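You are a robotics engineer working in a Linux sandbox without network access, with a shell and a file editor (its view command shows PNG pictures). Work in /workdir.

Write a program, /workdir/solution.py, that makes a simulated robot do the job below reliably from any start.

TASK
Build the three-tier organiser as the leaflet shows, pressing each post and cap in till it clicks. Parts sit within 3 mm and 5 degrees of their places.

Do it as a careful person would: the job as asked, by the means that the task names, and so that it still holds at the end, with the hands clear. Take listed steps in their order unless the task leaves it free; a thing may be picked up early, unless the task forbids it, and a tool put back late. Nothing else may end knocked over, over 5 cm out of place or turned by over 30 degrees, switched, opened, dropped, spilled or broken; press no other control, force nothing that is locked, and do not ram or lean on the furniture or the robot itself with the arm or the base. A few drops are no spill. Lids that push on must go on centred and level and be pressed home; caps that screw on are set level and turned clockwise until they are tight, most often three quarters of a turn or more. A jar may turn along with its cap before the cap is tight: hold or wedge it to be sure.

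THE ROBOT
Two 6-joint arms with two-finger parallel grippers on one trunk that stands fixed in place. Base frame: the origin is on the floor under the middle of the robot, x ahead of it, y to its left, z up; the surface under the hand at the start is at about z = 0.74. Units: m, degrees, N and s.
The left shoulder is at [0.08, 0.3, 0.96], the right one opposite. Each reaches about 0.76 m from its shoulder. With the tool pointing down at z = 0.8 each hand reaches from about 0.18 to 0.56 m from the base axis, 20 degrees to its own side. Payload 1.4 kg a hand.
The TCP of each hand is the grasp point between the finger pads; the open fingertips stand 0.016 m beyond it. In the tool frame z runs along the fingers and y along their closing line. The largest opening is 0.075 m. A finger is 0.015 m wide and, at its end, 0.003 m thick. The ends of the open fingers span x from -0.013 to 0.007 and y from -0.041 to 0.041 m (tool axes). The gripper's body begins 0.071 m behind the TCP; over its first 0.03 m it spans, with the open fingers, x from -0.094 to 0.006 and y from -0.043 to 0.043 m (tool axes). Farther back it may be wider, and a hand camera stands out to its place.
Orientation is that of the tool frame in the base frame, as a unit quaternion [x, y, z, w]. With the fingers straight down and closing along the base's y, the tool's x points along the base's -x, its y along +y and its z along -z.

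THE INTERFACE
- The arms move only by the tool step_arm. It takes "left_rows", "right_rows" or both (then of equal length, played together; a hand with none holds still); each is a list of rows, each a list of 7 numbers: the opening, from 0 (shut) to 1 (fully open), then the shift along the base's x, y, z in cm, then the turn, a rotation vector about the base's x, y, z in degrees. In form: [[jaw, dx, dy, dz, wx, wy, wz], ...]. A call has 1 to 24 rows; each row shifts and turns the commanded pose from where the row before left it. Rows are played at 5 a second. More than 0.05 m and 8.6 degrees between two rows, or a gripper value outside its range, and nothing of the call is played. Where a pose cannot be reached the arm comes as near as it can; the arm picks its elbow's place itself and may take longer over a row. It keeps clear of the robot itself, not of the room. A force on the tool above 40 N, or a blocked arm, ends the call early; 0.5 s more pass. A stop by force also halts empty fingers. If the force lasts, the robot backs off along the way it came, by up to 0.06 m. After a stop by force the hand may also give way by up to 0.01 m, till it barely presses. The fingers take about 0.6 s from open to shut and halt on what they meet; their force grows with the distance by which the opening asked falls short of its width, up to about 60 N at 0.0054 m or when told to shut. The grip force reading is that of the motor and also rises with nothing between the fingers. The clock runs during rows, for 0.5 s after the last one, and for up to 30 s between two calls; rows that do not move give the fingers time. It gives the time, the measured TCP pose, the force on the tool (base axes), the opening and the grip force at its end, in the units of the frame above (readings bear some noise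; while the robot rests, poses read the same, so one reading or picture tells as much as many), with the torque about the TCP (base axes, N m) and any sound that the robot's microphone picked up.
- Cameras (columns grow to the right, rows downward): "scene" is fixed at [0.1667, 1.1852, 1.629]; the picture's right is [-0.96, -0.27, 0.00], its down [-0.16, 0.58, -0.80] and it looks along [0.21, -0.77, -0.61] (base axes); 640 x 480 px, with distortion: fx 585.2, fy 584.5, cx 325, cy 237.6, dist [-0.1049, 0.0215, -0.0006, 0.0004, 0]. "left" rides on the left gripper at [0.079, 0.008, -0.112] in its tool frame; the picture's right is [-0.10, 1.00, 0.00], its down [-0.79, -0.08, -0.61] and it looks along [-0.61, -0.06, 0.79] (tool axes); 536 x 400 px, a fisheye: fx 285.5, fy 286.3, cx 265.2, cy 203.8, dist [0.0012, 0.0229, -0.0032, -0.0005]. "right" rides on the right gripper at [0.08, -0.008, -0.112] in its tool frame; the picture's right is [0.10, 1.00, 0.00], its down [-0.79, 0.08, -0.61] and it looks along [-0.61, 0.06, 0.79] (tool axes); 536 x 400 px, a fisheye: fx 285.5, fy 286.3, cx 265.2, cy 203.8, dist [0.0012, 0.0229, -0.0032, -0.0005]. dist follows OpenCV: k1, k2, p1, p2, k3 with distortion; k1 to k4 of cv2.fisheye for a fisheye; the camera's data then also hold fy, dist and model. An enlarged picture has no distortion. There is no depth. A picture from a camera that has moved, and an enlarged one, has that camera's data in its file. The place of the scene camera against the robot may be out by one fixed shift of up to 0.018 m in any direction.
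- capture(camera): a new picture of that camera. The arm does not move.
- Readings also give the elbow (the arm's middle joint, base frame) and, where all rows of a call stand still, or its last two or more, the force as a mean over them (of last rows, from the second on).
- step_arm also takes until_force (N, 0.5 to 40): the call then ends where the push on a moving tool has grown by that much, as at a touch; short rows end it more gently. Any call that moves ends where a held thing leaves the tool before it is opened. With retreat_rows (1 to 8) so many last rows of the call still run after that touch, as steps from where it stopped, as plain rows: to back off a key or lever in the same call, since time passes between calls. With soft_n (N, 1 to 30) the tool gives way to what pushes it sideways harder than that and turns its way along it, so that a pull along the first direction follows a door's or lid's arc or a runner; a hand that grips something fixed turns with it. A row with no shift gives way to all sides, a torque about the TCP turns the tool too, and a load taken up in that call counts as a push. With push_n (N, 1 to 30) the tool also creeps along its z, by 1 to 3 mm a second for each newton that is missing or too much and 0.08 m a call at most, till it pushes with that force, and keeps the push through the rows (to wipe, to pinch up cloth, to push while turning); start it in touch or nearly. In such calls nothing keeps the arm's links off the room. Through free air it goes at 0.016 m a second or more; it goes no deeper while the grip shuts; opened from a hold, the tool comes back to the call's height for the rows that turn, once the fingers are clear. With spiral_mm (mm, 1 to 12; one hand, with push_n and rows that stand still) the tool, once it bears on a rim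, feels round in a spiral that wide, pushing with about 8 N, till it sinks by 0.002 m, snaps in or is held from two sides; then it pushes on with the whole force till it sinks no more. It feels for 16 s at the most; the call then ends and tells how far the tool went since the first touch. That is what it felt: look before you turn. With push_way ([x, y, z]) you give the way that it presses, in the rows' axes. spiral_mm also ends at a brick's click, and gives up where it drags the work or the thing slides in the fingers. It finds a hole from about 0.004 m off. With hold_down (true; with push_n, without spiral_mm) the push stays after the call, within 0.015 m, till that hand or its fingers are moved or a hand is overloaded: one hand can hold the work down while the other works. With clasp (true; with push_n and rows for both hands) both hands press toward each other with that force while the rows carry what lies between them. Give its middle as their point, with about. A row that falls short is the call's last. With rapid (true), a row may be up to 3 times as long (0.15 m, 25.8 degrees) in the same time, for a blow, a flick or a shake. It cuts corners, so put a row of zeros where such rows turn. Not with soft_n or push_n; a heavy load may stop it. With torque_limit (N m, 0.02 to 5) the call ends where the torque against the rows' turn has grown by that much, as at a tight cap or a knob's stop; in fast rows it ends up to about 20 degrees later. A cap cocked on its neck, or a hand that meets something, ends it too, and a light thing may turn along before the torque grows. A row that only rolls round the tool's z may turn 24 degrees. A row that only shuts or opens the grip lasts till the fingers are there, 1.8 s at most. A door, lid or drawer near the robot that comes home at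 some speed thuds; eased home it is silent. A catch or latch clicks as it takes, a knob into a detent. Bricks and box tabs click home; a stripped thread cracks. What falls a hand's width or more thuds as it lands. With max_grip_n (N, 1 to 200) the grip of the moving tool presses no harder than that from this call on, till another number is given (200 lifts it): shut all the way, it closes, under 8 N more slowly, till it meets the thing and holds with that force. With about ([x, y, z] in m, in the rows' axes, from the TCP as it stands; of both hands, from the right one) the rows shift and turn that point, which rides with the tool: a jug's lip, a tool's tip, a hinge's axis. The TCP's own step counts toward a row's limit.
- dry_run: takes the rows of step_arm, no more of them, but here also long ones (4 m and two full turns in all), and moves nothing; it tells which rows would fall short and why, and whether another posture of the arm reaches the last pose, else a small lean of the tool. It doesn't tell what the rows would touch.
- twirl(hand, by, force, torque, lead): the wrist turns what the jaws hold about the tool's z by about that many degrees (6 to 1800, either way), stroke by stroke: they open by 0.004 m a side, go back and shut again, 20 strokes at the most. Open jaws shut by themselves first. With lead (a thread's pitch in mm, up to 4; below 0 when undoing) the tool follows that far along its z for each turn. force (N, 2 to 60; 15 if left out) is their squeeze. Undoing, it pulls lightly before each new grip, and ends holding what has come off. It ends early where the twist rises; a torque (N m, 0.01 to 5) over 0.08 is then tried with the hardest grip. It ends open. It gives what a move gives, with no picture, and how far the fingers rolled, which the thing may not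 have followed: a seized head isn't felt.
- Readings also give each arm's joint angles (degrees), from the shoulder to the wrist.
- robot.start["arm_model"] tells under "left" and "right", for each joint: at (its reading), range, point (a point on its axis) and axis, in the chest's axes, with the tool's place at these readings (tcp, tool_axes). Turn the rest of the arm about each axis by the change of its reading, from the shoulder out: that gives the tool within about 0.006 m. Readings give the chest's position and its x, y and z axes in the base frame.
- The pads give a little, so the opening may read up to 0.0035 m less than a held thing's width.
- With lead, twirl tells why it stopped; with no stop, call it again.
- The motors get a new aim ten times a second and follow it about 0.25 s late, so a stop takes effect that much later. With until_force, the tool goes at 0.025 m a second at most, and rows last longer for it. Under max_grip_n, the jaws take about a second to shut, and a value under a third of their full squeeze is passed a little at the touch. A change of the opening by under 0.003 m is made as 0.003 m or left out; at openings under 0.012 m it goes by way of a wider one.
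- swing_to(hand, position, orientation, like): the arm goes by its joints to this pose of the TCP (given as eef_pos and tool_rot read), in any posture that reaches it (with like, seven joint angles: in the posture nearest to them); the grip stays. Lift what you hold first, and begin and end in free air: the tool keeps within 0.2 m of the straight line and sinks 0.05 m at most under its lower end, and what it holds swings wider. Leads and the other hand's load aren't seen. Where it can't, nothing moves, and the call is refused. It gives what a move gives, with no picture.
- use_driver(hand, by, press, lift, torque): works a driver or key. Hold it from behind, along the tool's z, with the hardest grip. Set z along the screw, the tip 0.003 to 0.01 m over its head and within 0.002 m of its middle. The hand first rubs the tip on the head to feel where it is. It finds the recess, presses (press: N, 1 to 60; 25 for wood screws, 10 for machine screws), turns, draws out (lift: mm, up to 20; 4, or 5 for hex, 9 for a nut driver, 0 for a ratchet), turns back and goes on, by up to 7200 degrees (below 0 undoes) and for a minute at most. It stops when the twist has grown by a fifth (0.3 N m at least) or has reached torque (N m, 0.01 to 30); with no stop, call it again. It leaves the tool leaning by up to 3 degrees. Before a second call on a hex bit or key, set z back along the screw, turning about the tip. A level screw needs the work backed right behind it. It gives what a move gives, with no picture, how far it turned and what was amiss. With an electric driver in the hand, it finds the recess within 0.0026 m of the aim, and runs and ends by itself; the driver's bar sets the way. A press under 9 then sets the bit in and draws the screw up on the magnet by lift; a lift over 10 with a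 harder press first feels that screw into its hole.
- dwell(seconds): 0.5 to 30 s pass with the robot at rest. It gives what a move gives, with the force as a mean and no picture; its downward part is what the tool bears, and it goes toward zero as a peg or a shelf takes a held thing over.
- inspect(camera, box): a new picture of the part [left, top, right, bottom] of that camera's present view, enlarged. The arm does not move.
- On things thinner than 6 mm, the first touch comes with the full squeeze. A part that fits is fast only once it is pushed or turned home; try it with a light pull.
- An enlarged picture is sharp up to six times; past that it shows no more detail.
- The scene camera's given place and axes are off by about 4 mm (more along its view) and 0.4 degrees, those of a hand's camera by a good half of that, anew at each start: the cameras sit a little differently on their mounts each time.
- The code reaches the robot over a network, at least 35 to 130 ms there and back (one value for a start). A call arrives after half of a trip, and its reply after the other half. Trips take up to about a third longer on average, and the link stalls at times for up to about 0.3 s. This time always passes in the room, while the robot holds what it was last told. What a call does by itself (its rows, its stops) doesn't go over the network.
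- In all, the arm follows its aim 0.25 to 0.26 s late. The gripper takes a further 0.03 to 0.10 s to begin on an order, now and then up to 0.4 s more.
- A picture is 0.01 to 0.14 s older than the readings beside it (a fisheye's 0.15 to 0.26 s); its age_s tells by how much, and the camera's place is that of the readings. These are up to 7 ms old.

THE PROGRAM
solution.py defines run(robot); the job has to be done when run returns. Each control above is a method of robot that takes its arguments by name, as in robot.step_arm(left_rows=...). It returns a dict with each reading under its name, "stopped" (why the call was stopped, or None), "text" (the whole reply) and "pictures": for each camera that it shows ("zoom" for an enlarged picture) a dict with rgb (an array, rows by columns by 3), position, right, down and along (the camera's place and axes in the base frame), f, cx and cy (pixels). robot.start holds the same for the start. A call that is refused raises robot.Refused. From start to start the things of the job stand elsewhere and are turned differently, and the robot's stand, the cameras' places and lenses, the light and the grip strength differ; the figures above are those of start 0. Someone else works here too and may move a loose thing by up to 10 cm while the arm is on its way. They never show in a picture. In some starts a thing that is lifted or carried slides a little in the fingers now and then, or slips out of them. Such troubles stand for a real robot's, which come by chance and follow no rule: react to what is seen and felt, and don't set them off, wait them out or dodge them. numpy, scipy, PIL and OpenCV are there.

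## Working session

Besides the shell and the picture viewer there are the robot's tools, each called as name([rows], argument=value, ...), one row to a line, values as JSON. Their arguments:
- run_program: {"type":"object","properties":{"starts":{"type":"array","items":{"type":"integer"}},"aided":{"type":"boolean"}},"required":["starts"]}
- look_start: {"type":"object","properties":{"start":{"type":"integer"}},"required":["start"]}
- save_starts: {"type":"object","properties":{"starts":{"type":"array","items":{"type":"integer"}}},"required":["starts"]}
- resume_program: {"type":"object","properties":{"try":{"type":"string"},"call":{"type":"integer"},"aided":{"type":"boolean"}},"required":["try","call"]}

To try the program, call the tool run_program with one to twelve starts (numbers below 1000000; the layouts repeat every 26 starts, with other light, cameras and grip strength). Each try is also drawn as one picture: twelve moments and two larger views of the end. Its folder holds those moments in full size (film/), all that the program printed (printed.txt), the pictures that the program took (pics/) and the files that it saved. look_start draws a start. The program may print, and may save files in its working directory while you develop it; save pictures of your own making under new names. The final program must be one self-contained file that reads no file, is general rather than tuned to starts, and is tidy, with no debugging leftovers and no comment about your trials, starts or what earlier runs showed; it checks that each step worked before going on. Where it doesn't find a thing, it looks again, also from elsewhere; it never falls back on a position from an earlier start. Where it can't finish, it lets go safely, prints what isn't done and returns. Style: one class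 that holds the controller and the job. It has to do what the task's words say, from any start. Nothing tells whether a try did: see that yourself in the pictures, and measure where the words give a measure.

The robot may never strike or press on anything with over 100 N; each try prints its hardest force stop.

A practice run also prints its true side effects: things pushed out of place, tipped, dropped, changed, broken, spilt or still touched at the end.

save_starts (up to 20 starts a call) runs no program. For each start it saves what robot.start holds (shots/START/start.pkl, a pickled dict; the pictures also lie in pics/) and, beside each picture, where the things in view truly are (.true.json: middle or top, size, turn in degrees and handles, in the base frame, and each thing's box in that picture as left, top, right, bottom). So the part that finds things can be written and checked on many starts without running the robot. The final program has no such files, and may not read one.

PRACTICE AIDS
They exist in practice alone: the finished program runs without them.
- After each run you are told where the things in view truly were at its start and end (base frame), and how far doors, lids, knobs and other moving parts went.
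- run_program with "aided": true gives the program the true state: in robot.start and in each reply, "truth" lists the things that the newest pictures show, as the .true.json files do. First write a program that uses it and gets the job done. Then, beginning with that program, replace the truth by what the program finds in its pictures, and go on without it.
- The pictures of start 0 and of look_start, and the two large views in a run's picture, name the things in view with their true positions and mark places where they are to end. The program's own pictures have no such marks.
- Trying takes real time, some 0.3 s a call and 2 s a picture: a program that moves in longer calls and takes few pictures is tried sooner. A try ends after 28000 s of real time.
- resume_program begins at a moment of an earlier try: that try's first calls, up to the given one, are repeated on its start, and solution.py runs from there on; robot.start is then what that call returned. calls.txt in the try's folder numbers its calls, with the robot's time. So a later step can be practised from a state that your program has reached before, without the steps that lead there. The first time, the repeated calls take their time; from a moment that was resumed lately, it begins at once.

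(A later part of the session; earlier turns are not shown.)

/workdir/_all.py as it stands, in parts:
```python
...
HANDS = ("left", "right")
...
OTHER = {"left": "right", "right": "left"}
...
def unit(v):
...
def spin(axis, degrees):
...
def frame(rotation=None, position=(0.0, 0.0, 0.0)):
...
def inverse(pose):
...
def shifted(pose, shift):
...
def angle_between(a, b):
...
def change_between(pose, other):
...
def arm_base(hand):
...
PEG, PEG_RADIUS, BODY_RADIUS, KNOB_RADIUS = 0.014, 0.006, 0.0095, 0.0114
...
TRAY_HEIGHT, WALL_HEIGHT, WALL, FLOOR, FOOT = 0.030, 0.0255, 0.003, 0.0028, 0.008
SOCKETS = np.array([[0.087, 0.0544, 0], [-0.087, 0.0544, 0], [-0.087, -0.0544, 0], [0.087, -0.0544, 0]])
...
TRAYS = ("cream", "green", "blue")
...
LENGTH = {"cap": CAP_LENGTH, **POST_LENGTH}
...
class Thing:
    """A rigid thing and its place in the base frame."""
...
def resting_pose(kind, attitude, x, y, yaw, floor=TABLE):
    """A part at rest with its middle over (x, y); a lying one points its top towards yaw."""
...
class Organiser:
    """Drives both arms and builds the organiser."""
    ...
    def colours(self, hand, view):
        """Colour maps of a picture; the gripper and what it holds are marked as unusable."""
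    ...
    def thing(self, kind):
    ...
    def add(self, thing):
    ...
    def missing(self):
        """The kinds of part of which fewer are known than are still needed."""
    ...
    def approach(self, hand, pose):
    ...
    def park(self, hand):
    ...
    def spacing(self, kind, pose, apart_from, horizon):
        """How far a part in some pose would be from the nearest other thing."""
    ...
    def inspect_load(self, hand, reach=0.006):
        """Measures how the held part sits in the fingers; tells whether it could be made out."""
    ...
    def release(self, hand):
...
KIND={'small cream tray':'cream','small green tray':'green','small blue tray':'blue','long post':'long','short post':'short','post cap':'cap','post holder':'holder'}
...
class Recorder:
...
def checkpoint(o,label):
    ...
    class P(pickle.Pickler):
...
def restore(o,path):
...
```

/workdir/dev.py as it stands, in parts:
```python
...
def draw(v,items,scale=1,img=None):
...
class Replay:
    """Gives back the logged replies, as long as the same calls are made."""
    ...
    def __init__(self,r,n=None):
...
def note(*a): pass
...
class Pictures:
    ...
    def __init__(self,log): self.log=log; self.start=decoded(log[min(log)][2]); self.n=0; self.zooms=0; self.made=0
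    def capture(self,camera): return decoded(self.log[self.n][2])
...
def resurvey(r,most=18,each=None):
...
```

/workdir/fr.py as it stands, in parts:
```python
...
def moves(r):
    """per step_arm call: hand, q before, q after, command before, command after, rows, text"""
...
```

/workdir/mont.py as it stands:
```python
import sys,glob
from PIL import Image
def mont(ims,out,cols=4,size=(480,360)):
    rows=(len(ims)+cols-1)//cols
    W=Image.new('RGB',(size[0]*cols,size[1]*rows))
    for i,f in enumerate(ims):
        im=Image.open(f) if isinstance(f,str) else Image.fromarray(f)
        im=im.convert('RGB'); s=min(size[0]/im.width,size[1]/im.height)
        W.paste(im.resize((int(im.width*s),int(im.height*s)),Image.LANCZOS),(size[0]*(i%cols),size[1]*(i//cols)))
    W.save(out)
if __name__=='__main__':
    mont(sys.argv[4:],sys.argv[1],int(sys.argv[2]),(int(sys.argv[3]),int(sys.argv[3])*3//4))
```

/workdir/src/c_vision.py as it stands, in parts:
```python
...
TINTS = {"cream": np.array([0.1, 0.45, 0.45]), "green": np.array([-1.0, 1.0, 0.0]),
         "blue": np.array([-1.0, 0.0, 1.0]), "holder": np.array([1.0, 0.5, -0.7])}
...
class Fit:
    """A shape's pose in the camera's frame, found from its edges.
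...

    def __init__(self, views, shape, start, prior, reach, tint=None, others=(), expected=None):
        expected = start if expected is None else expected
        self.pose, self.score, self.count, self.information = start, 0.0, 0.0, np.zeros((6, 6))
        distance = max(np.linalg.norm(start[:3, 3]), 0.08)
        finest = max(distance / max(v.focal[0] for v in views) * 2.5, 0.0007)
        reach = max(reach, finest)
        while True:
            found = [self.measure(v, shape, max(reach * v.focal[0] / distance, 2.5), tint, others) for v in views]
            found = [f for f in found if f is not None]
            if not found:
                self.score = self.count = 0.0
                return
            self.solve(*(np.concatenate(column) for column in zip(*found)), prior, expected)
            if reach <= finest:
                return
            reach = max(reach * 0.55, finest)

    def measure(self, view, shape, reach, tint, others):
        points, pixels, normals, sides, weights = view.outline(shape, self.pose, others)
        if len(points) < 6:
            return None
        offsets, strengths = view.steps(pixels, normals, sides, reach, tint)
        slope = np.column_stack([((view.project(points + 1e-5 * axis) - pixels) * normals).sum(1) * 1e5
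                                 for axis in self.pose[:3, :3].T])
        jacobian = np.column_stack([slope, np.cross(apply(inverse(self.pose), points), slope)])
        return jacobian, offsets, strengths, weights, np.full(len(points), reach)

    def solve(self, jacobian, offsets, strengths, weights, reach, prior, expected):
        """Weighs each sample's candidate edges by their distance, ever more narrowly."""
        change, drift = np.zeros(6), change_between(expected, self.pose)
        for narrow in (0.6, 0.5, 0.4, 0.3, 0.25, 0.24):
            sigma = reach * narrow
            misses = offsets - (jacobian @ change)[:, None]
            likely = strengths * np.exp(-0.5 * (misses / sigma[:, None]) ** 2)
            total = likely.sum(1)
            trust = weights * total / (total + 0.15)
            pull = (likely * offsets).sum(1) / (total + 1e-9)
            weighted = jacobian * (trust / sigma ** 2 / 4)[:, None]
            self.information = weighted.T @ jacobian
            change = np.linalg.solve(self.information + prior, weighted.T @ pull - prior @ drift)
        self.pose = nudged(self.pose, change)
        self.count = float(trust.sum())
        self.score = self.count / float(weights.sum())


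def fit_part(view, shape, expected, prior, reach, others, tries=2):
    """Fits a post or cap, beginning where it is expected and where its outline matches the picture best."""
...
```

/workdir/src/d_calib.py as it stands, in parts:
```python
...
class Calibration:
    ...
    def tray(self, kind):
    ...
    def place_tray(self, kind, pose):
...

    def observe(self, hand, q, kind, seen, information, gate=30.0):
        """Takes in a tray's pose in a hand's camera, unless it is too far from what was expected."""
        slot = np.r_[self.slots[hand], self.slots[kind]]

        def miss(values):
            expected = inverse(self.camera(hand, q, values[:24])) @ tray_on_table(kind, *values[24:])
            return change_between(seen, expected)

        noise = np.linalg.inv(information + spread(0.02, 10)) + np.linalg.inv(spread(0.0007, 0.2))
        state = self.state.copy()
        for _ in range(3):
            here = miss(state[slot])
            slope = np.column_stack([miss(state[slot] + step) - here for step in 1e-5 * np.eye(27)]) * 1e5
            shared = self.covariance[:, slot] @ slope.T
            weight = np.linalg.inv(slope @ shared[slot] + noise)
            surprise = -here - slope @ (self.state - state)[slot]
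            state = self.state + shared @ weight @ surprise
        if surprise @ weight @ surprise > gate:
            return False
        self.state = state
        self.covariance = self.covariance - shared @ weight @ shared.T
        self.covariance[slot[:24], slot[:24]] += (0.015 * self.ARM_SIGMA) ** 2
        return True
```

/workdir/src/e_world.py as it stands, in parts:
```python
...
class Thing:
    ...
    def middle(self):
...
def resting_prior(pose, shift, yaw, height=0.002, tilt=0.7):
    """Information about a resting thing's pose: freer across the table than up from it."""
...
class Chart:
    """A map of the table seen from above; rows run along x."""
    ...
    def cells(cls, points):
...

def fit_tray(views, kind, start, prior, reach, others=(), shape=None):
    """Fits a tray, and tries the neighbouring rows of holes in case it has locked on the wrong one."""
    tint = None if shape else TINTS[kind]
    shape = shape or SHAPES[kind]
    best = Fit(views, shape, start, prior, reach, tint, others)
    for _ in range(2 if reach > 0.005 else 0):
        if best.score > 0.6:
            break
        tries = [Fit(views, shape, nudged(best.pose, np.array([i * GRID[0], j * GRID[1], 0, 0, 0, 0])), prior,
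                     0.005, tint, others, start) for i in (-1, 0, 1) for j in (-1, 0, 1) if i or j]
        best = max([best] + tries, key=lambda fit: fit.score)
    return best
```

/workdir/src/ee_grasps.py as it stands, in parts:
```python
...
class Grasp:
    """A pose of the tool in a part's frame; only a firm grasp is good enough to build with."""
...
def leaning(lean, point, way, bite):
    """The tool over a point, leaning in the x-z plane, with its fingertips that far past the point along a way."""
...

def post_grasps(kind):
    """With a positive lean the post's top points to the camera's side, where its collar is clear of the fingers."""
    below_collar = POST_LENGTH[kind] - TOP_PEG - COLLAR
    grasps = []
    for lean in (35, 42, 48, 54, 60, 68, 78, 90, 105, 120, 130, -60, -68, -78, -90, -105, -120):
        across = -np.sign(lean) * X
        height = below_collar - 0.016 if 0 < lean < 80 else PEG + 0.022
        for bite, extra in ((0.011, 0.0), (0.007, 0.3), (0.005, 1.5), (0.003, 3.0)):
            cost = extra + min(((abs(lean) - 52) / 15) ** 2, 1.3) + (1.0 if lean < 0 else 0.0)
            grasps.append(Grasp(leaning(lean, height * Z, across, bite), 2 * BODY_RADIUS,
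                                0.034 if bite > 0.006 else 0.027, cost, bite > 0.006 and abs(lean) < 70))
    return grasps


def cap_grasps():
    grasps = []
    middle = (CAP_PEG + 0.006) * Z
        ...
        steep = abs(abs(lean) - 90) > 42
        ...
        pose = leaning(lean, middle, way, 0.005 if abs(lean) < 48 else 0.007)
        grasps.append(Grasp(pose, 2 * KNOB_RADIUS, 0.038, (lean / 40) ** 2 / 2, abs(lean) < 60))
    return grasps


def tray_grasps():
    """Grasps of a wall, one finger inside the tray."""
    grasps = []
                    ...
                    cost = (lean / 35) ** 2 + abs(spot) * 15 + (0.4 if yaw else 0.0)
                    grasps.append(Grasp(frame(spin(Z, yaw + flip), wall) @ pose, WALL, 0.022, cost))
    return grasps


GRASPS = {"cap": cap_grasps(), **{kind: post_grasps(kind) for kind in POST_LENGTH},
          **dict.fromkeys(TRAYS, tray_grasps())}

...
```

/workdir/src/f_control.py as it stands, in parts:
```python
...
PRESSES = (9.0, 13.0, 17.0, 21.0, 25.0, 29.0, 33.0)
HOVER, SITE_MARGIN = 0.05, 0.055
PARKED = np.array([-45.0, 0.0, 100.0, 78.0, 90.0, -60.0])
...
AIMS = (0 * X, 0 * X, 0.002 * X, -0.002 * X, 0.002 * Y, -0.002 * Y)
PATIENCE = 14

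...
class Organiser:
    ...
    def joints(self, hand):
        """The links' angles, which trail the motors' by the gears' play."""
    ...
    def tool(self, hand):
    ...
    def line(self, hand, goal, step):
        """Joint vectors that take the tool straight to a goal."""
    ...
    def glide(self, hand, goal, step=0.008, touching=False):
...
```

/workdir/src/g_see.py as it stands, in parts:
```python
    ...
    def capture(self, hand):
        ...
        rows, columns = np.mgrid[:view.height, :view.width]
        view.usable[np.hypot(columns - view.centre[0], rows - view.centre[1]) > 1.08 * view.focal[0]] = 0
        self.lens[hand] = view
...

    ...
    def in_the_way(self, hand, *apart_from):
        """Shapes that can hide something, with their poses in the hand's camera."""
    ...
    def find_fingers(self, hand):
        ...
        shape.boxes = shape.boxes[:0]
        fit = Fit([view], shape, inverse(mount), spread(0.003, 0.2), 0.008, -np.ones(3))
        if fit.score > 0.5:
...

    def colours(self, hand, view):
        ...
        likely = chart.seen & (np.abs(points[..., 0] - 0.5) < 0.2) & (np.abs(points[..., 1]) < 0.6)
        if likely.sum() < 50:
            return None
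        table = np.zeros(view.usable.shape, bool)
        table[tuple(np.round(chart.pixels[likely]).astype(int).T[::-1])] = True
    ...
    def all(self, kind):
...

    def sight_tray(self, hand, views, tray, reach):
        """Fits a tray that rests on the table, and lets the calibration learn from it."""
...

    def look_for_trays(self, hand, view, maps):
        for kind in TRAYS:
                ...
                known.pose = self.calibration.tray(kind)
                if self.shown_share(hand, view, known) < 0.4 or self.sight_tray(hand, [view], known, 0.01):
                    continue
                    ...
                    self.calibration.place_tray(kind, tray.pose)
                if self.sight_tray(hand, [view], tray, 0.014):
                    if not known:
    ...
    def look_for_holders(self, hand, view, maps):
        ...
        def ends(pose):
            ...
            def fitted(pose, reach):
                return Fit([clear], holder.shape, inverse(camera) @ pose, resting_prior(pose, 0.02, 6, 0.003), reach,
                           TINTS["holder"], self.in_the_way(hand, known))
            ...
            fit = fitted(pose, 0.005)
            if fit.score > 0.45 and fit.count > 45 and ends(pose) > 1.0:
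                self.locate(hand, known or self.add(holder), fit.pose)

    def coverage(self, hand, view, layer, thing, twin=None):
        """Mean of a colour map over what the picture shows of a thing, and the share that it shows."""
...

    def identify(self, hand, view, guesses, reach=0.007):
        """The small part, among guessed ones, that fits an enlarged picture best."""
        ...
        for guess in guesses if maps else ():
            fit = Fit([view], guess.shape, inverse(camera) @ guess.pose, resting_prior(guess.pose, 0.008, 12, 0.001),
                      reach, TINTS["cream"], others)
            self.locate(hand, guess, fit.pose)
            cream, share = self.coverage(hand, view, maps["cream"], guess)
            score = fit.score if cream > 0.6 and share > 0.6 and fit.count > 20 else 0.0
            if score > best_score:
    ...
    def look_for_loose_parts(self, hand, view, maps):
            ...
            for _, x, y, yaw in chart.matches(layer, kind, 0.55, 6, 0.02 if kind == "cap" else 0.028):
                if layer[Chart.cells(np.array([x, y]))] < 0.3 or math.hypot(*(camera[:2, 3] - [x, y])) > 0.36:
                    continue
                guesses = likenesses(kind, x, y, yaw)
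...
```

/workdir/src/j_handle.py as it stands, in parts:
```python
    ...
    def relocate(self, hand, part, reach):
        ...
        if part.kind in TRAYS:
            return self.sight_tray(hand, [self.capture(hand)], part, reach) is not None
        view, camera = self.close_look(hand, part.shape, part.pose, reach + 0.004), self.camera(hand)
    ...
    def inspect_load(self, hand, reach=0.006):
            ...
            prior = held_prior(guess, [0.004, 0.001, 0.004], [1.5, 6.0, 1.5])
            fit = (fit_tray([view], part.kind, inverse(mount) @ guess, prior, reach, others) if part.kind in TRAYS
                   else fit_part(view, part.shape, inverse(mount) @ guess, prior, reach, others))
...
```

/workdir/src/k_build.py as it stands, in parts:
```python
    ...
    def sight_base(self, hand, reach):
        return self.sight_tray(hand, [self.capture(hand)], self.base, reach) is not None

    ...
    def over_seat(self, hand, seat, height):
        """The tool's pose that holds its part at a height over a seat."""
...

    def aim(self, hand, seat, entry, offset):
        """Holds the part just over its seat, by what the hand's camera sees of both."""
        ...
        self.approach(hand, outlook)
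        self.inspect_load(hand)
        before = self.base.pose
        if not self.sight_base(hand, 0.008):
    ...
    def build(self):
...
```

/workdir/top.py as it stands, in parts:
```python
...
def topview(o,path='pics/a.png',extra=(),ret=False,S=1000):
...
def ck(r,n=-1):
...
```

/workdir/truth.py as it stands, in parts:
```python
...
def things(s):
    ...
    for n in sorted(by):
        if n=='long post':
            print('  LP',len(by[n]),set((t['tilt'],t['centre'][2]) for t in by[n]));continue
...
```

View /workdir/pics/a.png

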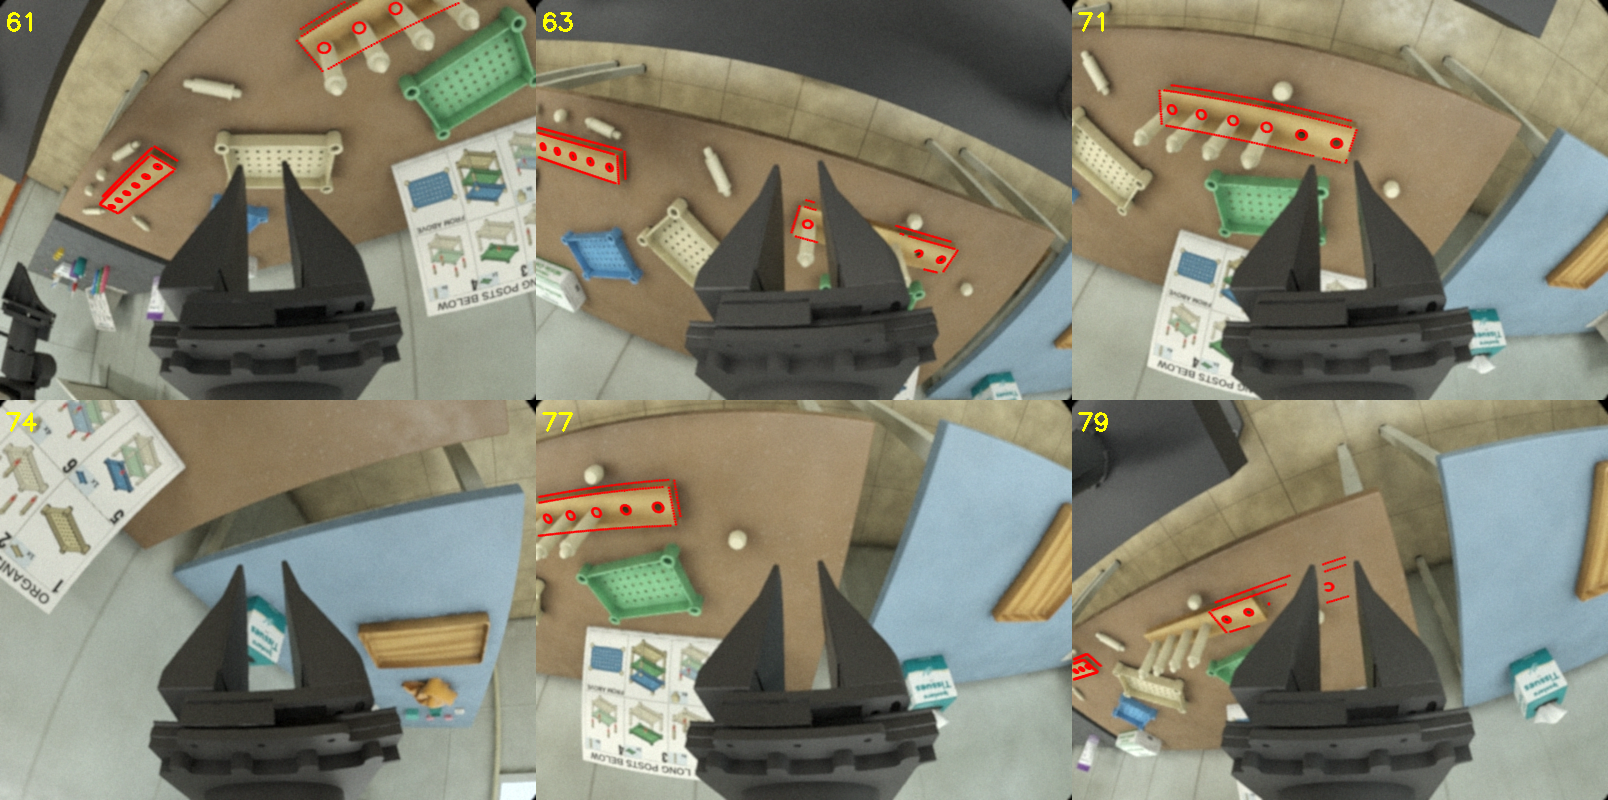

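```bash
cd /workdir && python3 - <<'E'
s=open('src/g_see.py').read()
s=s.replace('''            if fit.score > 0.45 and fit.count > 45 and ends(pose) > 1.0:
                self.locate''','''            holder.pose = camera @ fit.pose
            bare, share = self.coverage(hand, view, maps["bare"], holder, known)
            if fit.score > 0.45 and fit.count > 45 and ends(pose) > 1.0 and bare < 0.15 and share > 0.5:
                self.locate''')
s=s.replace('''        if likely.sum() < 50:
            return None
''','''        likely = likely if likely.sum() > min(300, 0.3 * chart.seen.sum()) else chart.seen
        if likely.sum() < 50:
            return None
''')
s=s.replace('''    def identify(self, hand, view, guesses, reach=0.007):''','''    def identify(self, hand, view, guesses):''')
s=s.replace('''            fit = Fit([view], guess.shape, inverse(camera) @ guess.pose, resting_prior(guess.pose, 0.008, 12, 0.001),
                      reach, TINTS["cream"], others)
''','''            fit = fit_part(view, guess.shape, inverse(camera) @ guess.pose,
                           resting_prior(guess.pose, 0.01, 12, 0.001), 0.012, others, 1)
''')
s=s.replace("score = fit.score if cream > 0.6 and share > 0.6","score = fit.score if cream > 0.4 and share > 0.6")
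s=s.replace('''                if layer[Chart.cells(np.array([x, y]))] < 0.3 or math.hypot(*(camera[:2, 3] - [x, y])) > 0.36:
                    continue''','''                cell = Chart.cells(np.array([x, y]))
                if layer[cell] < 0.3 or self.clutter[cell] < 0 or math.hypot(*(camera[:2, 3] - [x, y])) > 0.36:
                    continue''')
old=s[s.index('    def sight_tray'):s.index('    def look_for_trays')]
new='''    def sight_tray(self, hand, view, tray, reach):
        """Fits a tray that rests on the table and lets the calibration learn from it; tells whether it was found."""
        camera, q = self.camera(hand), self.joints(hand)
        start = inverse(camera) @ tray.pose
        distance = np.linalg.norm(start[:3, 3])
        if distance > TRAY_RANGE:
            return False
        tilt = 0.6 if self.sightings[hand] > 3 else 3.0
        fit = fit_tray(view, tray.kind, start, resting_prior(tray.pose, 0.015, 6, 0.004 * tilt, tilt), reach,
                       self.in_the_way(hand, tray), self.crown if tray is self.base and self.built else None)
        note("sight", tray.kind, round(fit.score, 2), round(fit.count), (self.camera(hand) @ fit.pose - tray.pose)[:3, 3] * 1000)
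        found = camera @ fit.pose
        if fit.score < np.interp(distance, [0.35, 0.5], [0.48, 0.57]) or fit.count < 90:
            return False
        if angle_between(found[:3, 2], Z) > 3 * tilt + 1:
            return False
        if not self.calibration.observe(hand, q, tray.kind, fit):
            self.calibration.place_tray(tray.kind, found)
            if not self.calibration.observe(hand, q, tray.kind, fit):
                if fit.score < 0.65 or fit.count < 250:
                    return False
                note("REMARK recalibrating", hand)
                self.calibration.loosen_arm(hand, 0.5)
                if not self.calibration.observe(hand, q, tray.kind, fit):
                    return False
        self.sightings[hand] += 1
        tray.pose, tray.doubtful = self.camera(hand) @ fit.pose, False
        return True

'''
s=s.replace(old,new)
s=s.replace("self.sight_tray(hand, [view], known, 0.01)","self.sight_tray(hand, view, known, 0.01)").replace("self.sight_tray(hand, [view], tray, 0.014)","self.sight_tray(hand, view, tray, 0.014)")
open('src/g_see.py','w').write(s)
s=open('src/j_handle.py').read()
s=s.replace("self.sight_tray(hand, [self.capture(hand)], part, reach) is not None","self.sight_tray(hand, self.capture(hand), part, reach)").replace("fit_tray([view],","fit_tray(view,")
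open('src/j_handle.py','w').write(s)
s=open('src/k_build.py').read()
s=s.replace("self.sight_tray(hand, [self.capture(hand)], self.base, reach) is not None","self.sight_tray(hand, self.capture(hand), self.base, reach)")
open('src/k_build.py','w').write(s)
s=open('src/d_calib.py').read()
s=s.replace('''    def observe(self, hand, q, kind, seen, information, gate=30.0):''','''    def loosen_arm(self, hand, share):
        slot = self.slots[hand]
        self.covariance[slot, slot] += (share * self.ARM_SIGMA) ** 2

    def observe(self, hand, q, kind, fit, gate=30.0):''')
s=s.replace("change_between(seen, expected)","change_between(fit.pose, expected)").replace("np.linalg.inv(information + spread","np.linalg.inv(fit.information + spread")
s=s.replace("        self.covariance[slot[:24], slot[:24]] += (0.015 * self.ARM_SIGMA) ** 2\n","        self.loosen_arm(hand, 0.015)\n")
open('src/d_calib.py','w').write(s)
s=open('src/f_control.py').read()
s=s.replace("HOVER, SITE_MARGIN = 0.05, 0.055","HOVER, SITE_MARGIN, TRAY_RANGE = 0.05, 0.055, 0.63")
open('src/f_control.py','w').write(s)
# Fit takes a single view
import re
s=open('src/c_vision.py').read()
s=s.replace("def __init__(self, views, shape, start","def __init__(self, view, shape, start")
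s=s.replace("max(v.focal[0] for v in views)","view.focal[0]")
s=s.replace('''            found = [self.measure(v, shape, max(reach * v.focal[0] / distance, 2.5), tint, others) for v in views]
            found = [f for f in found if f is not None]
            if not found:
                self.score = self.count = 0.0
                return
            self.solve(*(np.concatenate(column) for column in zip(*found)), prior, expected)
''','''            pixels = max(reach * view.focal[0] / distance, 2.5)
            found = self.measure(view, shape, pixels, tint, others)
            if found is None:
                self.score = self.count = 0.0
                return
            self.solve(*found, pixels, prior, expected)
''')
s=s.replace("return jacobian, offsets, strengths, weights, np.full(len(points), reach)","return jacobian, offsets, strengths, weights")
s=s.replace("(misses / sigma[:, None])","(misses / sigma)")
s=s.replace("Fit([view], ","Fit(view, ")
open('src/c_vision.py','w').write(s)
for f in ('src/g_see.py','src/e_world.py','src/j_handle.py'):
    s=open(f).read(); s=s.replace("Fit([view], ","Fit(view, ").replace("Fit([clear], ","Fit(clear, ").replace("Fit(views, ","Fit(view, ").replace("def fit_tray(views,","def fit_tray(view,"); open(f,'w').write(s)
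E
grep -n "\[view\]\|views" src/*.py; cat > t22.py <<'E'
from dev import *
import dev
from truth import things
from multiprocessing import Pool
def one(r):
    t=time.time(); msgs=[]
    dev.note=lambda *a: msgs.append(a[0]) if a[0] in('gone','REMARK recalibrating') else None
    o=resurvey(r); s=int(r.split(':')[1])%26; left=list(o.things); line=[]; E=[]
    for th in things(s):
        k=KIND.get(th['name'])
        if not k: continue
        c=np.array(th['centre']); m=min([x for x in left if x.kind==k],key=lambda x:np.linalg.norm(x.middle[:2]-c[:2]),default=None)
        if m is None or np.linalg.norm(m.middle[:2]-c[:2])>0.035: line.append(f'MISSING {k}{c}'); continue
        left.remove(m); E.append((m.middle-c)[:2]*1000)
        if k=='cap' and (m.attitude!='upright' or th['tilt']>5): line.append(f'cap:{m.attitude}/{th["tilt"]}')
    E=np.array(E); o.robot,p=None,o.robot
    d={k:v for k,v in o.__dict__.items()}; o.robot=Recorder.__new__(Recorder); o.robot.__dict__['n']=s
    os.chdir('/workdir/x/worlds'); checkpoint(o,''); os.chdir('/workdir')
    return f'{r} mean {E.mean(0).round()} spread {np.abs(E-E.mean(0)).max():.0f} {line} extra {[(x.kind,x.middle[:2].round(2).tolist()) for x in left if x.kind!="holder"]} holders {len(o.all("holder"))} {o.sightings} zooms {p.zooms}/{p.made} {msgs} {time.time()-t:.0f}s'
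if __name__=='__main__':
    os.makedirs('x/worlds',exist_ok=True)
    with Pool(2) as P:
        for l in P.imap(one,sys.argv[1:]): print(l)
E
OMP_NUM_THREADS=1 OPENBLAS_NUM_THREADS=1 python3 t22.py 21:0 21:1 22:5 22:20 23:{28,29,30,32,33,34,35,36,37,38,39}
```

```text
21:0 mean [2. 1.] spread 5 [] extra [] holders 2 {'left': 9, 'right': 8} zooms 30/0 [] 35s
21:1 mean [-4.  3.] spread 4 [] extra [] holders 2 {'left': 12, 'right': 10} zooms 46/4 [] 44s
22:5 mean [-4. -3.] spread 7 ['MISSING short[ 0.43 -0.37  0.75]', 'MISSING short[ 0.58 -0.2   0.75]', 'cap:inverted/180', 'MISSING cap[ 0.47 -0.15  0.75]', 'MISSING cap[ 0.38 -0.13  0.75]'] extra [] holders 2 {'left': 11, 'right': 8} zooms 56/21 [] 56s
22:20 mean [-3. -3.] spread 6 ['MISSING short[ 0.43 -0.33  0.75]', 'MISSING cap[ 0.4  -0.31  0.75]', 'MISSING cap[ 0.56 -0.49  0.75]'] extra [] holders 2 {'left': 10, 'right': 6} zooms 46/8 [] 50s
23:28 mean [ 1. -3.] spread 5 [] extra [] holders 2 {'left': 12, 'right': 8} zooms 39/0 [] 50s
23:29 mean [-7. -2.] spread 6 [] extra [] holders 2 {'left': 6, 'right': 8} zooms 39/1 [] 48s
23:30 mean [-11.   5.] spread 5 [] extra [] holders 2 {'left': 7, 'right': 11} zooms 36/18 [] 39s
23:32 mean [13.  3.] spread 8 [] extra [] holders 2 {'left': 11, 'right': 5} zooms 38/9 [] 41s
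23:33 mean [-10.  -2.] spread 7 [] extra [] holders 2 {'left': 10, 'right': 11} zooms 46/1 [] 43s
23:34 mean [1. 5.] spread 8 [] extra [] holders 2 {'left': 9, 'right': 12} zooms 46/4 [] 44s
23:35 mean [-4.  2.] spread 4 [] extra [] holders 2 {'left': 12, 'right': 13} zooms 39/1 ['REMARK recalibrating'] 41s
23:36 mean [-3.  0.] spread 6 [] extra [] holders 2 {'left': 9, 'right': 11} zooms 42/3 [] 39s
23:37 mean [1. 1.] spread 6 ['MISSING long[0.32 0.12 0.8 ]'] extra [] holders 2 {'left': 10, 'right': 13} zooms 45/13 [] 45s
23:38 mean [-1. -2.] spread 6 ['MISSING cap[0.47 0.33 0.75]'] extra [] holders 2 {'left': 8, 'right': 12} zooms 36/5 [] 39s
23:39 mean [-3.  4.] spread 7 [] extra [] holders 2 {'left': 10, 'right': 12} zooms 45/1 [] 40s
```

```bash
cd /workdir && cat > t23.py <<'E'
from dev import *
import dev
ims=[]
def each(o,hand,n):
    print('--',n,hand,o.sightings,len(o.things))
    if hand==sys.argv[2]:
        v=o.lens[hand]; into=inverse(o.camera(hand)); im=draw(v,[(t.shape,into@t.pose) for t in o.things]); cv2.putText(im,f'{n}',(5,30),0,0.8,(255,255,0),2); ims.append(im)
dev.note=lambda *a: print(*a)
ident=Organiser.identify
def id2(o,hand,view,guesses):
    s=guesses[0].middle.copy(); p=ident(o,hand,view,guesses); print('   id',guesses[0].kind,s[:2].round(2),p and p.kind); return p
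Organiser.identify=id2
o=resurvey(sys.argv[1],int(sys.argv[3]),each=each); mont(ims,'pics/a.png',3,(536,400))
E
python3 t23.py 22:5 right 9; python3 t23.py 23:35 x 18 2>&1 | grep -B4 -A3 recal
```

```text
sight cream 0.71 486 [-29.93   3.45   0.31]
sight blue 0.52 308 [ 7.21 -0.2   2.41]
sight blue 0.22 111 [27.97 -1.08 10.07]
-- 8 right {'left': 0, 'right': 1} 1
sight cream 0.68 466 [ 4.05 -3.75  0.25]
sight blue 0.69 535 [-1.52 -2.79 -0.7 ]
   id long [ 0.58 -0.19] None
   id cap [ 0.47 -0.14] None
   id cap [ 0.37 -0.12] None
   id cap [ 0.57 -0.17] None
   id cap [ 0.58 -0.21] None
   id cap [ 0.32 -0.05] None
-- 14 right {'left': 0, 'right': 3} 2
sight blue 0.6 378 [1.31 5.35 1.55]
   id long [ 0.58 -0.19] None
   id cap [ 0.47 -0.15] None
   id cap [ 0.57 -0.17] None
   id cap [ 0.59 -0.21] None
   id cap [ 0.44 -0.34] None
   id cap [ 0.58 -0.19] None
-- 16 right {'left': 0, 'right': 4} 2
sight cream 0.73 476 [-1.36  8.73  1.75]
sight green 0.26 46 [39.09 14.32  1.86]
sight blue 0.52 358 [-1.18  0.5  -1.65]
sight blue 0.52 353 [ 8.76  3.26 -1.57]
sight blue 0.21 148 [ 18.15 -15.08   2.9 ]
   id long [ 0.32 -0.03] short
   id cap [ 0.47 -0.15] None
   id cap [ 0.38 -0.13] None
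   id cap [ 0.56 -0.17] None
-- 18 right {'left': 0, 'right': 5} 4
sight cream 0.72 220 [-4.07 -3.11 -0.91]
-- 21 right {'left': 0, 'right': 6} 5
sight cream 0.69 489 [-0.04 -1.66 -0.5 ]
   id long [ 0.32 -0.46] short
   id cap [ 0.47 -0.15] None
   id cap [ 0.38 -0.12] None
-- 24 right {'left': 0, 'right': 7} 6
   id long [ 0.4  -0.73] None
   id long [ 0.44 -0.73] None
   id long [ 0.36 -0.72] None
   id cap [ 0.75 -0.42] None
-- 27 right {'left': 0, 'right': 7} 6
sight cream 0.64 178 [-0.64 -0.78 -1.15]
   id long [ 0.42 -0.37] None
   id long [ 0.29 -0.7 ] None
   id cap [ 0.42 -0.35] None
   id cap [ 0.3  -0.73] None
-- 33 right {'left': 0, 'right': 8} 6
sight cream 0.14 103 [ 1.29  0.03 -0.49]
   id long [ 0.26 -0.71] None
   id long [ 0.24 -0.69] None
   id long [ 0.18 -0.33] None
   id long [ 0.22 -0.59] None
   id long [ 0.18 -0.3 ] None
   id long [ 0.17 -0.39] None
   id cap [ 0.24 -0.6 ] None
   id cap [ 0.28 -0.74] None
   id cap [ 0.27 -0.78] None
-- 39 right {'left': 0, 'right': 8} 7
sight cream 0.59 403 [-23.42 -18.47   7.17]
sight blue 0.66 393 [16.49 -0.39 -0.83]
REMARK recalibrating right
   id long [ 0.58 -0.28] short
   id long [ 0.55 -0.44] short
   id long [ 0.39 -0.03] short
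```

```bash
cd /workdir && cat > t24.py <<'E'
from dev import *
import dev
ims=[]
ident=Organiser.identify
def id2(o,hand,view,guesses):
    s=guesses[0].middle.copy(); P=[g.pose for g in guesses]; p=ident(o,hand,view,guesses)
    if p is None and 0.3<s[0]<0.65 and abs(s[1])<0.6:
        maps=o.colours(hand,view); cam=o.camera(hand); res=[]
        for g,pose in list(zip(guesses,P))[:4]:
            f=fit_part(view,g.shape,inverse(cam)@pose,resting_prior(pose,0.01,12,0.001),0.012,o.in_the_way(hand),1)
            res.append((round(f.score,2),round(f.count),*np.round(o.coverage(hand,view,maps['cream'],g),2).tolist()))
        print(len(ims),guesses[0].kind,s[:2].round(2),res); g=guesses[0 if guesses[0].kind=='cap' else 2]
        im=draw(view,[(g.shape,inverse(cam)@g.pose)]); cv2.putText(im,f'{len(ims)}',(5,60),0,1.6,(255,255,0),3); ims.append(im)
    return p
Organiser.identify=id2
o=resurvey(sys.argv[1],int(sys.argv[2])); mont(ims[:12],'pics/a.png',6,(260,260))
E
python3 t24.py 22:5 4
```

```text
0 long [ 0.58 -0.19] [(0.27, 57, 0.76, 1.0), (0.23, 49, 0.7, 1.0), (0.39, 69, 0.94, 1.0), (0.33, 59, 0.92, 1.0)]
1 cap [ 0.47 -0.14] [(0.27, 16, 0.73, 1.0), (0.17, 15, 0.75, 1.0), (0.13, 11, 0.73, 1.0), (0.12, 11, 0.65, 1.0)]
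2 cap [ 0.37 -0.12] [(0.25, 18, 0.57, 1.0), (0.17, 14, 0.65, 1.0), (0.14, 12, 0.57, 1.0), (0.1, 8, 0.61, 1.0)]
3 cap [ 0.57 -0.17] [(0.14, 9, 0.85, 1.0), (0.11, 10, 0.86, 1.0), (0.12, 11, 0.67, 1.0), (0.11, 10, 0.62, 1.0)]
4 cap [ 0.58 -0.21] [(0.16, 10, 0.81, 1.0), (0.13, 11, 0.88, 1.0), (0.1, 9, 0.81, 1.0), (0.1, 9, 0.73, 1.0)]
5 cap [ 0.32 -0.05] [(0.13, 10, 0.5, 1.0), (0.1, 9, 0.42, 1.0), (0.14, 12, 0.45, 1.0), (0.15, 13, 0.68, 1.0)]
6 long [ 0.58 -0.19] [(0.17, 36, 0.66, 1.0), (0.16, 34, 0.67, 1.0), (0.27, 48, 0.91, 1.0), (0.23, 41, 0.88, 1.0)]
7 cap [ 0.47 -0.15] [(0.26, 16, 0.94, 1.0), (0.23, 20, 0.95, 1.0), (0.16, 15, 0.85, 1.0), (0.18, 16, 0.85, 1.0)]
8 cap [ 0.57 -0.17] [(0.14, 10, 0.78, 1.0), (0.16, 13, 0.79, 1.0), (0.12, 11, 0.66, 1.0), (0.14, 12, 0.74, 1.0)]
9 cap [ 0.59 -0.21] [(0.11, 8, 0.74, 1.0), (0.14, 13, 0.8, 1.0), (0.08, 8, 0.74, 1.0), (0.14, 11, 0.71, 1.0)]
10 cap [ 0.44 -0.34] [(0.09, 7, 0.72, 1.0), (0.1, 8, 0.59, 1.0), (0.1, 9, 0.66, 1.0), (0.15, 13, 0.7, 1.0)]
11 cap [ 0.58 -0.19] [(0.13, 9, 0.83, 1.0), (0.16, 13, 0.92, 1.0), (0.08, 7, 0.73, 1.0), (0.16, 13, 0.78, 1.0)]
12 cap [ 0.47 -0.15] [(0.29, 21, 0.97, 1.0), (0.22, 20, 0.96, 1.0), (0.19, 16, 0.92, 1.0), (0.16, 14, 0.83, 1.0)]
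13 cap [ 0.38 -0.13] [(0.24, 14, 0.98, 1.0), (0.18, 16, 0.98, 1.0), (0.19, 17, 0.9, 1.0), (0.18, 16, 0.86, 1.0)]
14 cap [ 0.56 -0.17] [(0.14, 11, 0.76, 1.0), (0.12, 11, 0.59, 1.0), (0.12, 11, 0.72, 1.0), (0.13, 12, 0.75, 1.0)]
```

View /workdir/pics/a.png

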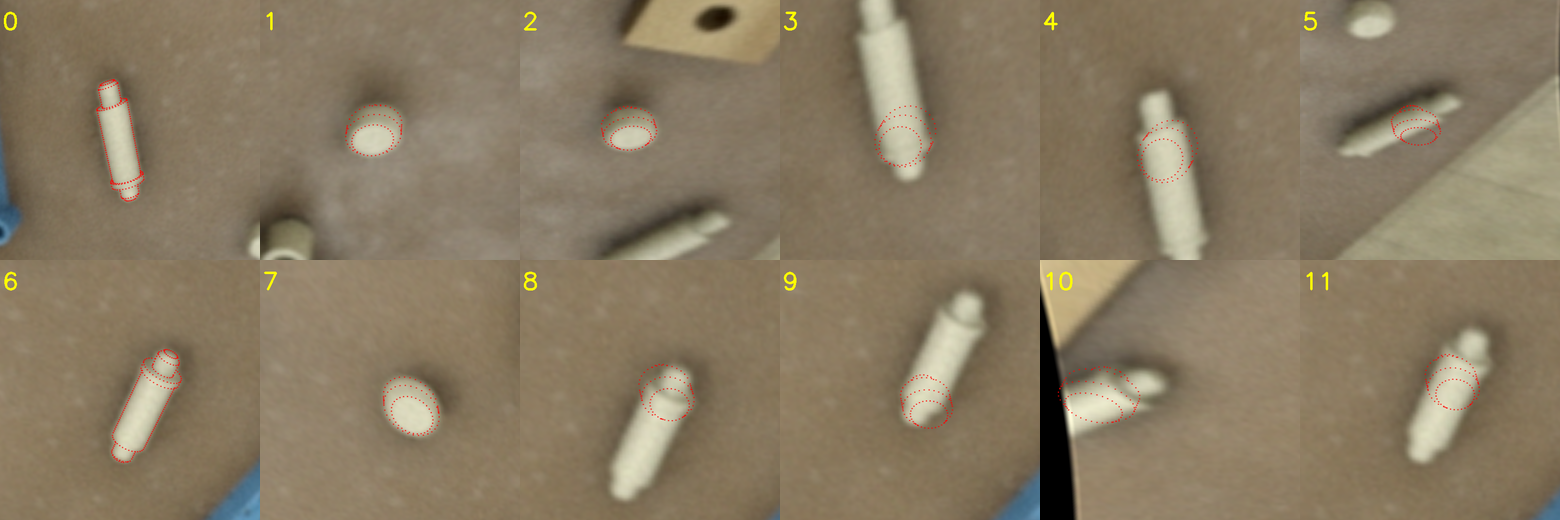

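```bash
cd /workdir
python3 - <<'E'
s=open('src/ee_grasps.py').read()
old=s[s.index('    for lean in (35, 42, 48, 54, 60, 68, 78, 90'):s.index('def cap_grasps')]
new='''    for lean in (35, 42, 48, 54, 60, 68, 78, 90, 105, 120, 130, -52, -60, -68, -78, -90, -105, -120, -128):
        across = -np.sign(lean) * X
        heights = [below_collar - 0.016 if 0 < lean < 80 else PEG + 0.022]
        heights += [PEG + 0.009, below_collar - 0.009] if abs(lean) in (90, 68, 105) else []
        for height, (bite, opening, extra) in itertools.product(heights, POST_BITES):
            cost = extra + min(((abs(lean) - 52) / 15) ** 2, 1.3) + (lean < 0) + 0.5 * (height != heights[0])
            grasps.append(Grasp(leaning(lean, height * Z, across, bite), 2 * BODY_RADIUS, opening, cost,
                                bite > 0.006 and abs(lean) < 70 and height == heights[0]))
    return grasps


'''
s=s.replace(old,new)
s=s.replace('''def post_grasps(kind):''','''POST_BITES = ((0.011, 0.034, 0.0), (0.007, 0.034, 0.3), (0.007, 0.027, 0.8), (0.005, 0.027, 1.5),
              (0.003, 0.027, 3.0), (0.004, 0.023, 4.0))


def post_grasps(kind):''')
s=s.replace('''        grasps.append(Grasp(pose, 2 * KNOB_RADIUS, 0.038, (lean / 40) ** 2 / 2, abs(lean) < 60))
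''','''        grasps += [Grasp(pose, 2 * KNOB_RADIUS, opening, (lean / 40) ** 2 / 2 + extra, abs(lean) < 60)
                   for opening, extra in ((0.038, 0.0), (0.029, 1.5))]
''')
s=s.replace('''    """Grasps of a wall, one finger inside the tray."""''','''    """Grasps of a wall, one finger inside the tray; and of a socket from outside, to fetch a tray from afar."""''')
s=s.replace('''wall) @ pose, WALL, 0.022, cost))
''','''wall) @ pose, WALL, 0.022, cost))
    for socket, inward in zip(SOCKETS[:2], (-135, -45)):
        for swing, lean in itertools.product((0, -12, 12), (-24, -32, -38)):
            pose = frame(spin(Z, inward + swing), socket) @ leaning(lean, 0.012 * Z, X, 0.0055 if swing else 0.007)
            grasps.append(Grasp(pose, 2 * KNOB_RADIUS, 0.036, 2.5 + abs(swing) / 15, False))
''')
open('src/ee_grasps.py','w').write(s)
E
cat > sim.py <<'E'
import os
os.environ['OMP_NUM_THREADS']=os.environ['OPENBLAS_NUM_THREADS']='1'
from top import *
import dev
from multiprocessing import Pool
cv2.setNumThreads(1)
class Sim(Organiser):
    def joints(self,hand): return self.q[hand]
    def follow(self,hand,path,touching=False,rest=0): self.q[hand]=np.reshape(path,(-1,6))[-1]
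    def set_opening(self,hand,opening): self.opening[hand]=opening
    def search(self,looks): self.last_seen=[]
    def review(self,part): self.line_.append('review')
    def go(self,hand,pose): self.q[hand]=self.calibration.solve(hand,pose[None])[0]
    def pick(self,move):
        hand,part,grasp=move.hand,move.part,move.grasp
        self.line_.append(f'{part.kind[:2].upper() if move.building else part.kind[:2]}{move.cost:.0f}'); self.moves.append(move)
        self.park(OTHER[hand]); self.set_opening(hand,grasp.opening); self.approach(hand,shifted(move.pick,HOVER*Z)); self.line(hand,move.pick,0.01)
        self.things.remove(part); self.held[hand],self.grip[hand]=part,grasp; part.pose=inverse(grasp.pose); self.opening[hand]=0.0
    def aim(self,hand,seat,entry,offset): self.approach(hand,self.outlook(hand,seat,entry)); self.line(hand,self.over_seat(hand,seat,entry+0.01),0.01); self.go(hand,self.over_seat(hand,seat,0))
    def lower_in(self,*a): return True
    def press(self,*a): return True
    def ease(self,*a): pass
    def withdraw(self,hand): self.glide(hand,shifted(self.tool(hand),HOVER*Z))
    def lay_down(self,move):
        hand,part,target=move.hand,move.part,move.place@inverse(move.grasp.pose)
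        self.approach(hand,shifted(move.place,0.04*Z)); self.go(hand,move.place); self.release(hand); part.pose,part.setbacks=target,[]; self.things.append(part); self.withdraw(hand)
def world(n,seed=0):
    o=Sim.__new__(Sim); o.__dict__.update(Organiser(Replay('23:28')).__dict__) if False else None
    restore(o,f'/workdir/x/worlds/ck_{n:04d}.pkl'); o.robot=None; o.q={h:PARKED.copy() for h in HANDS}; o.line_=[]; o.moves=[]
    for t in o.things:
        for k,v in Thing(t.kind,None).__dict__.items(): t.__dict__.setdefault(k,v)
    o.base=o.thing('cream'); o.random=np.random.default_rng(seed); rng=np.random.default_rng(seed*100+n)
    if seed:
        pool=pickle.load(open('/workdir/x/pool.pkl','rb'))
        o.things=[t for t in o.things if t.kind not in('short','cap')]
        for kind in ('short',)*4+('cap',)*4:
            while True:
                x,y=pool[kind][rng.integers(len(pool[kind]))]+rng.normal(0,0.015,2)+[o.all('holder')[0].middle[0]-0.38,0]
                t=Thing(kind,resting_pose(kind,'lying' if kind=='short' else 'inverted' if rng.random()<0.06 else 'upright',x,y,rng.uniform(0,360)))
                if min(np.linalg.norm((t.middle-arm_base(h))[:2]) for h in HANDS)<0.66 and x>0.24 and o.spacing(kind,t.pose,(),0.02)>0.007: o.add(t); break
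    return o
def one(a):
    n,seed=a; t=time.time(); o=world(n,seed); tr=[]
    dev.note=lambda *a: tr.append(str(a[1])) if a[0]=='TROUBLE' else None
    try: o.build(); res='ok'
    except Trouble as e: res=f'FAIL {e}'; cv2.imwrite(f'/workdir/pics/f_{n}_{seed}.png',topview(o,ret=True)[:,:,::-1])
    return f'{n}/{seed} {res} {time.time()-t:.0f}s n={len(o.moves)} {" ".join(o.line_)} {sorted(set(tr)) if tr else ""}'
if __name__=='__main__':
    have=[int(f[-8:-4]) for f in sorted(glob.glob('x/worlds/ck_*.pkl'))]
    jobs=[]
    for a in sys.argv[1:]:
        n,_,s=a.partition('/'); jobs+=[(k,int(s or 0)) for k in (have if n=='all' else [int(n)])]
    with Pool(2) as P:
        for l in P.imap(one,jobs): print(l,flush=True)
E
python3 - <<'E'
s=open('src/k_build.py').read()
old=s[s.index('    def aim(self'):s.index('        self.inspect_load(hand)\n        before')]
new='''    def outlook(self, hand, seat, entry):
        """The tool's pose from which its camera sees the seat past the held part."""
        pose = self.over_seat(hand, seat, entry + 0.026)
        if self.held[hand].kind in TRAYS:
            inward = (self.base.pose - pose)[:3, 3] @ pose[:3, 1] * pose[:3, 1]
            pose = shifted(pose, 0.07 * unit(inward * [1, 1, 0]))
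        return pose

    def aim(self, hand, seat, entry, offset):
        """Holds the part just over its seat, by what the hand's camera sees of both."""
        part = self.held[hand]
        self.approach(hand, self.outlook(hand, seat, entry))
'''
s=s.replace(old,new); open('src/k_build.py','w').write(s)
from top import *
import shutil
def save(o,n):
    o.robot=Recorder.__new__(Recorder); o.robot.__dict__['n']=n; os.chdir('/workdir/x/worlds'); checkpoint(o,''); os.chdir('/workdir')
def load(n):
    o=Organiser.__new__(Organiser); restore(o,f'x/worlds/ck_{n:04d}.pkl'); return o
for n,r in ((5,'22:5'),(20,'22:20'),(12,'23:38'),(11,'23:37')):
    o=load(n); p=ck(r,0)
    for t in p.things:
        if t.kind in LENGTH and all(np.linalg.norm(t.middle-u.middle)>0.025 for u in o.things): o.add(t)
    print(n,o.missing()); save(o,n)
pool={'short':[],'cap':[]}
from truth import things
for s in range(26):
    T=things(s); hx=np.mean([t['centre'][0] for t in T if t['name']=='long post'])
    for t in T:
        if KIND.get(t['name']) in pool: pool[KIND[t['name']]].append(np.array(t['centre'][:2])-[hx-0.38,0])
pickle.dump(pool,open('x/pool.pkl','wb')); print({k:len(v) for k,v in GRASPS.items()})
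E
sed -i 's/^PATIENCE = 14/PATIENCE = 14/' src/f_control.py; sed -i 's/^cv2.setNumThreads(1)/cv2.setNumThreads(1); dev.PATIENCE=3/' sim.py; timeout 570 python3 sim.py all
```

```text
5 []
20 []
12 []
11 []
{'cap': 42, 'long': 186, 'short': 186, 'cream': 210, 'green': 210, 'blue': 210}
0/0 ok 29s n=16 sh3 cr0 LO1 LO1 LO1 LO1 GR0 SH1 SH2 SH2 SH3 BL1 CA1 CA1 CA1 CA2 
1/0 ok 60s n=20 ca0 sh3 cr1 LO1 LO1 LO1 LO1 LO1 GR0 SH1 SH2 sh5 SH1 sh7 SH2 BL1 CA1 CA1 CA1 CA1 ['the right arm has no free way']
2/0 FAIL there is no way to take a short post 15s n=10 sh2 cr0 LO1 LO1 LO1 LO1 GR1 SH2 SH2 SH2 ['there is no way to take a short post']
3/0 ok 95s n=21 ca0 sh1 sh2 sh4 cr3 LO1 LO1 LO1 LO1 GR0 SH2 SH3 sh5 SH1 sh7 SH3 BL1 CA1 CA1 CA1 CA1 
4/0 ok 36s n=17 cr0 LO1 LO1 LO1 LO1 LO2 GR0 SH2 SH3 SH3 sh6 SH2 BL1 CA1 CA1 CA1 CA2 ['the left arm has no free way']
5/0 FAIL there is no way to take a cap 31s n=17 sh2 cr0 LO1 LO1 LO1 LO1 GR0 GR1 SH2 SH3 SH3 SH4 bl6 BL1 CA1 CA1 CA1 ['the right arm has no free way', 'there is no way to take a cap']
6/0 FAIL there is no room to put the green tray down 38s n=12 ca0 sh1 sh2 sh5 cr4 LO1 LO1 LO1 LO1 GR0 GR0 GR0 ['the left arm cannot reach there', 'there is no room to put the green tray down']
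7/0 ok 21s n=16 sh2 cr0 LO1 LO1 LO1 LO1 GR1 SH1 SH2 SH2 SH3 BL1 CA1 CA1 CA1 CA2 
8/0 ok 66s n=18 sh2 sh2 cr0 LO1 LO1 LO1 LO1 GR0 SH2 SH2 SH4 sh4 SH1 BL1 CA1 CA1 CA1 CA1 
9/0 ok 25s n=20 sh1 cr1 LO1 LO1 LO1 LO1 GR1 GR1 GR1 SH2 SH2 SH2 sh6 SH2 bl4 BL1 CA1 CA1 CA1 CA1 ['the left arm cannot reach there']
```

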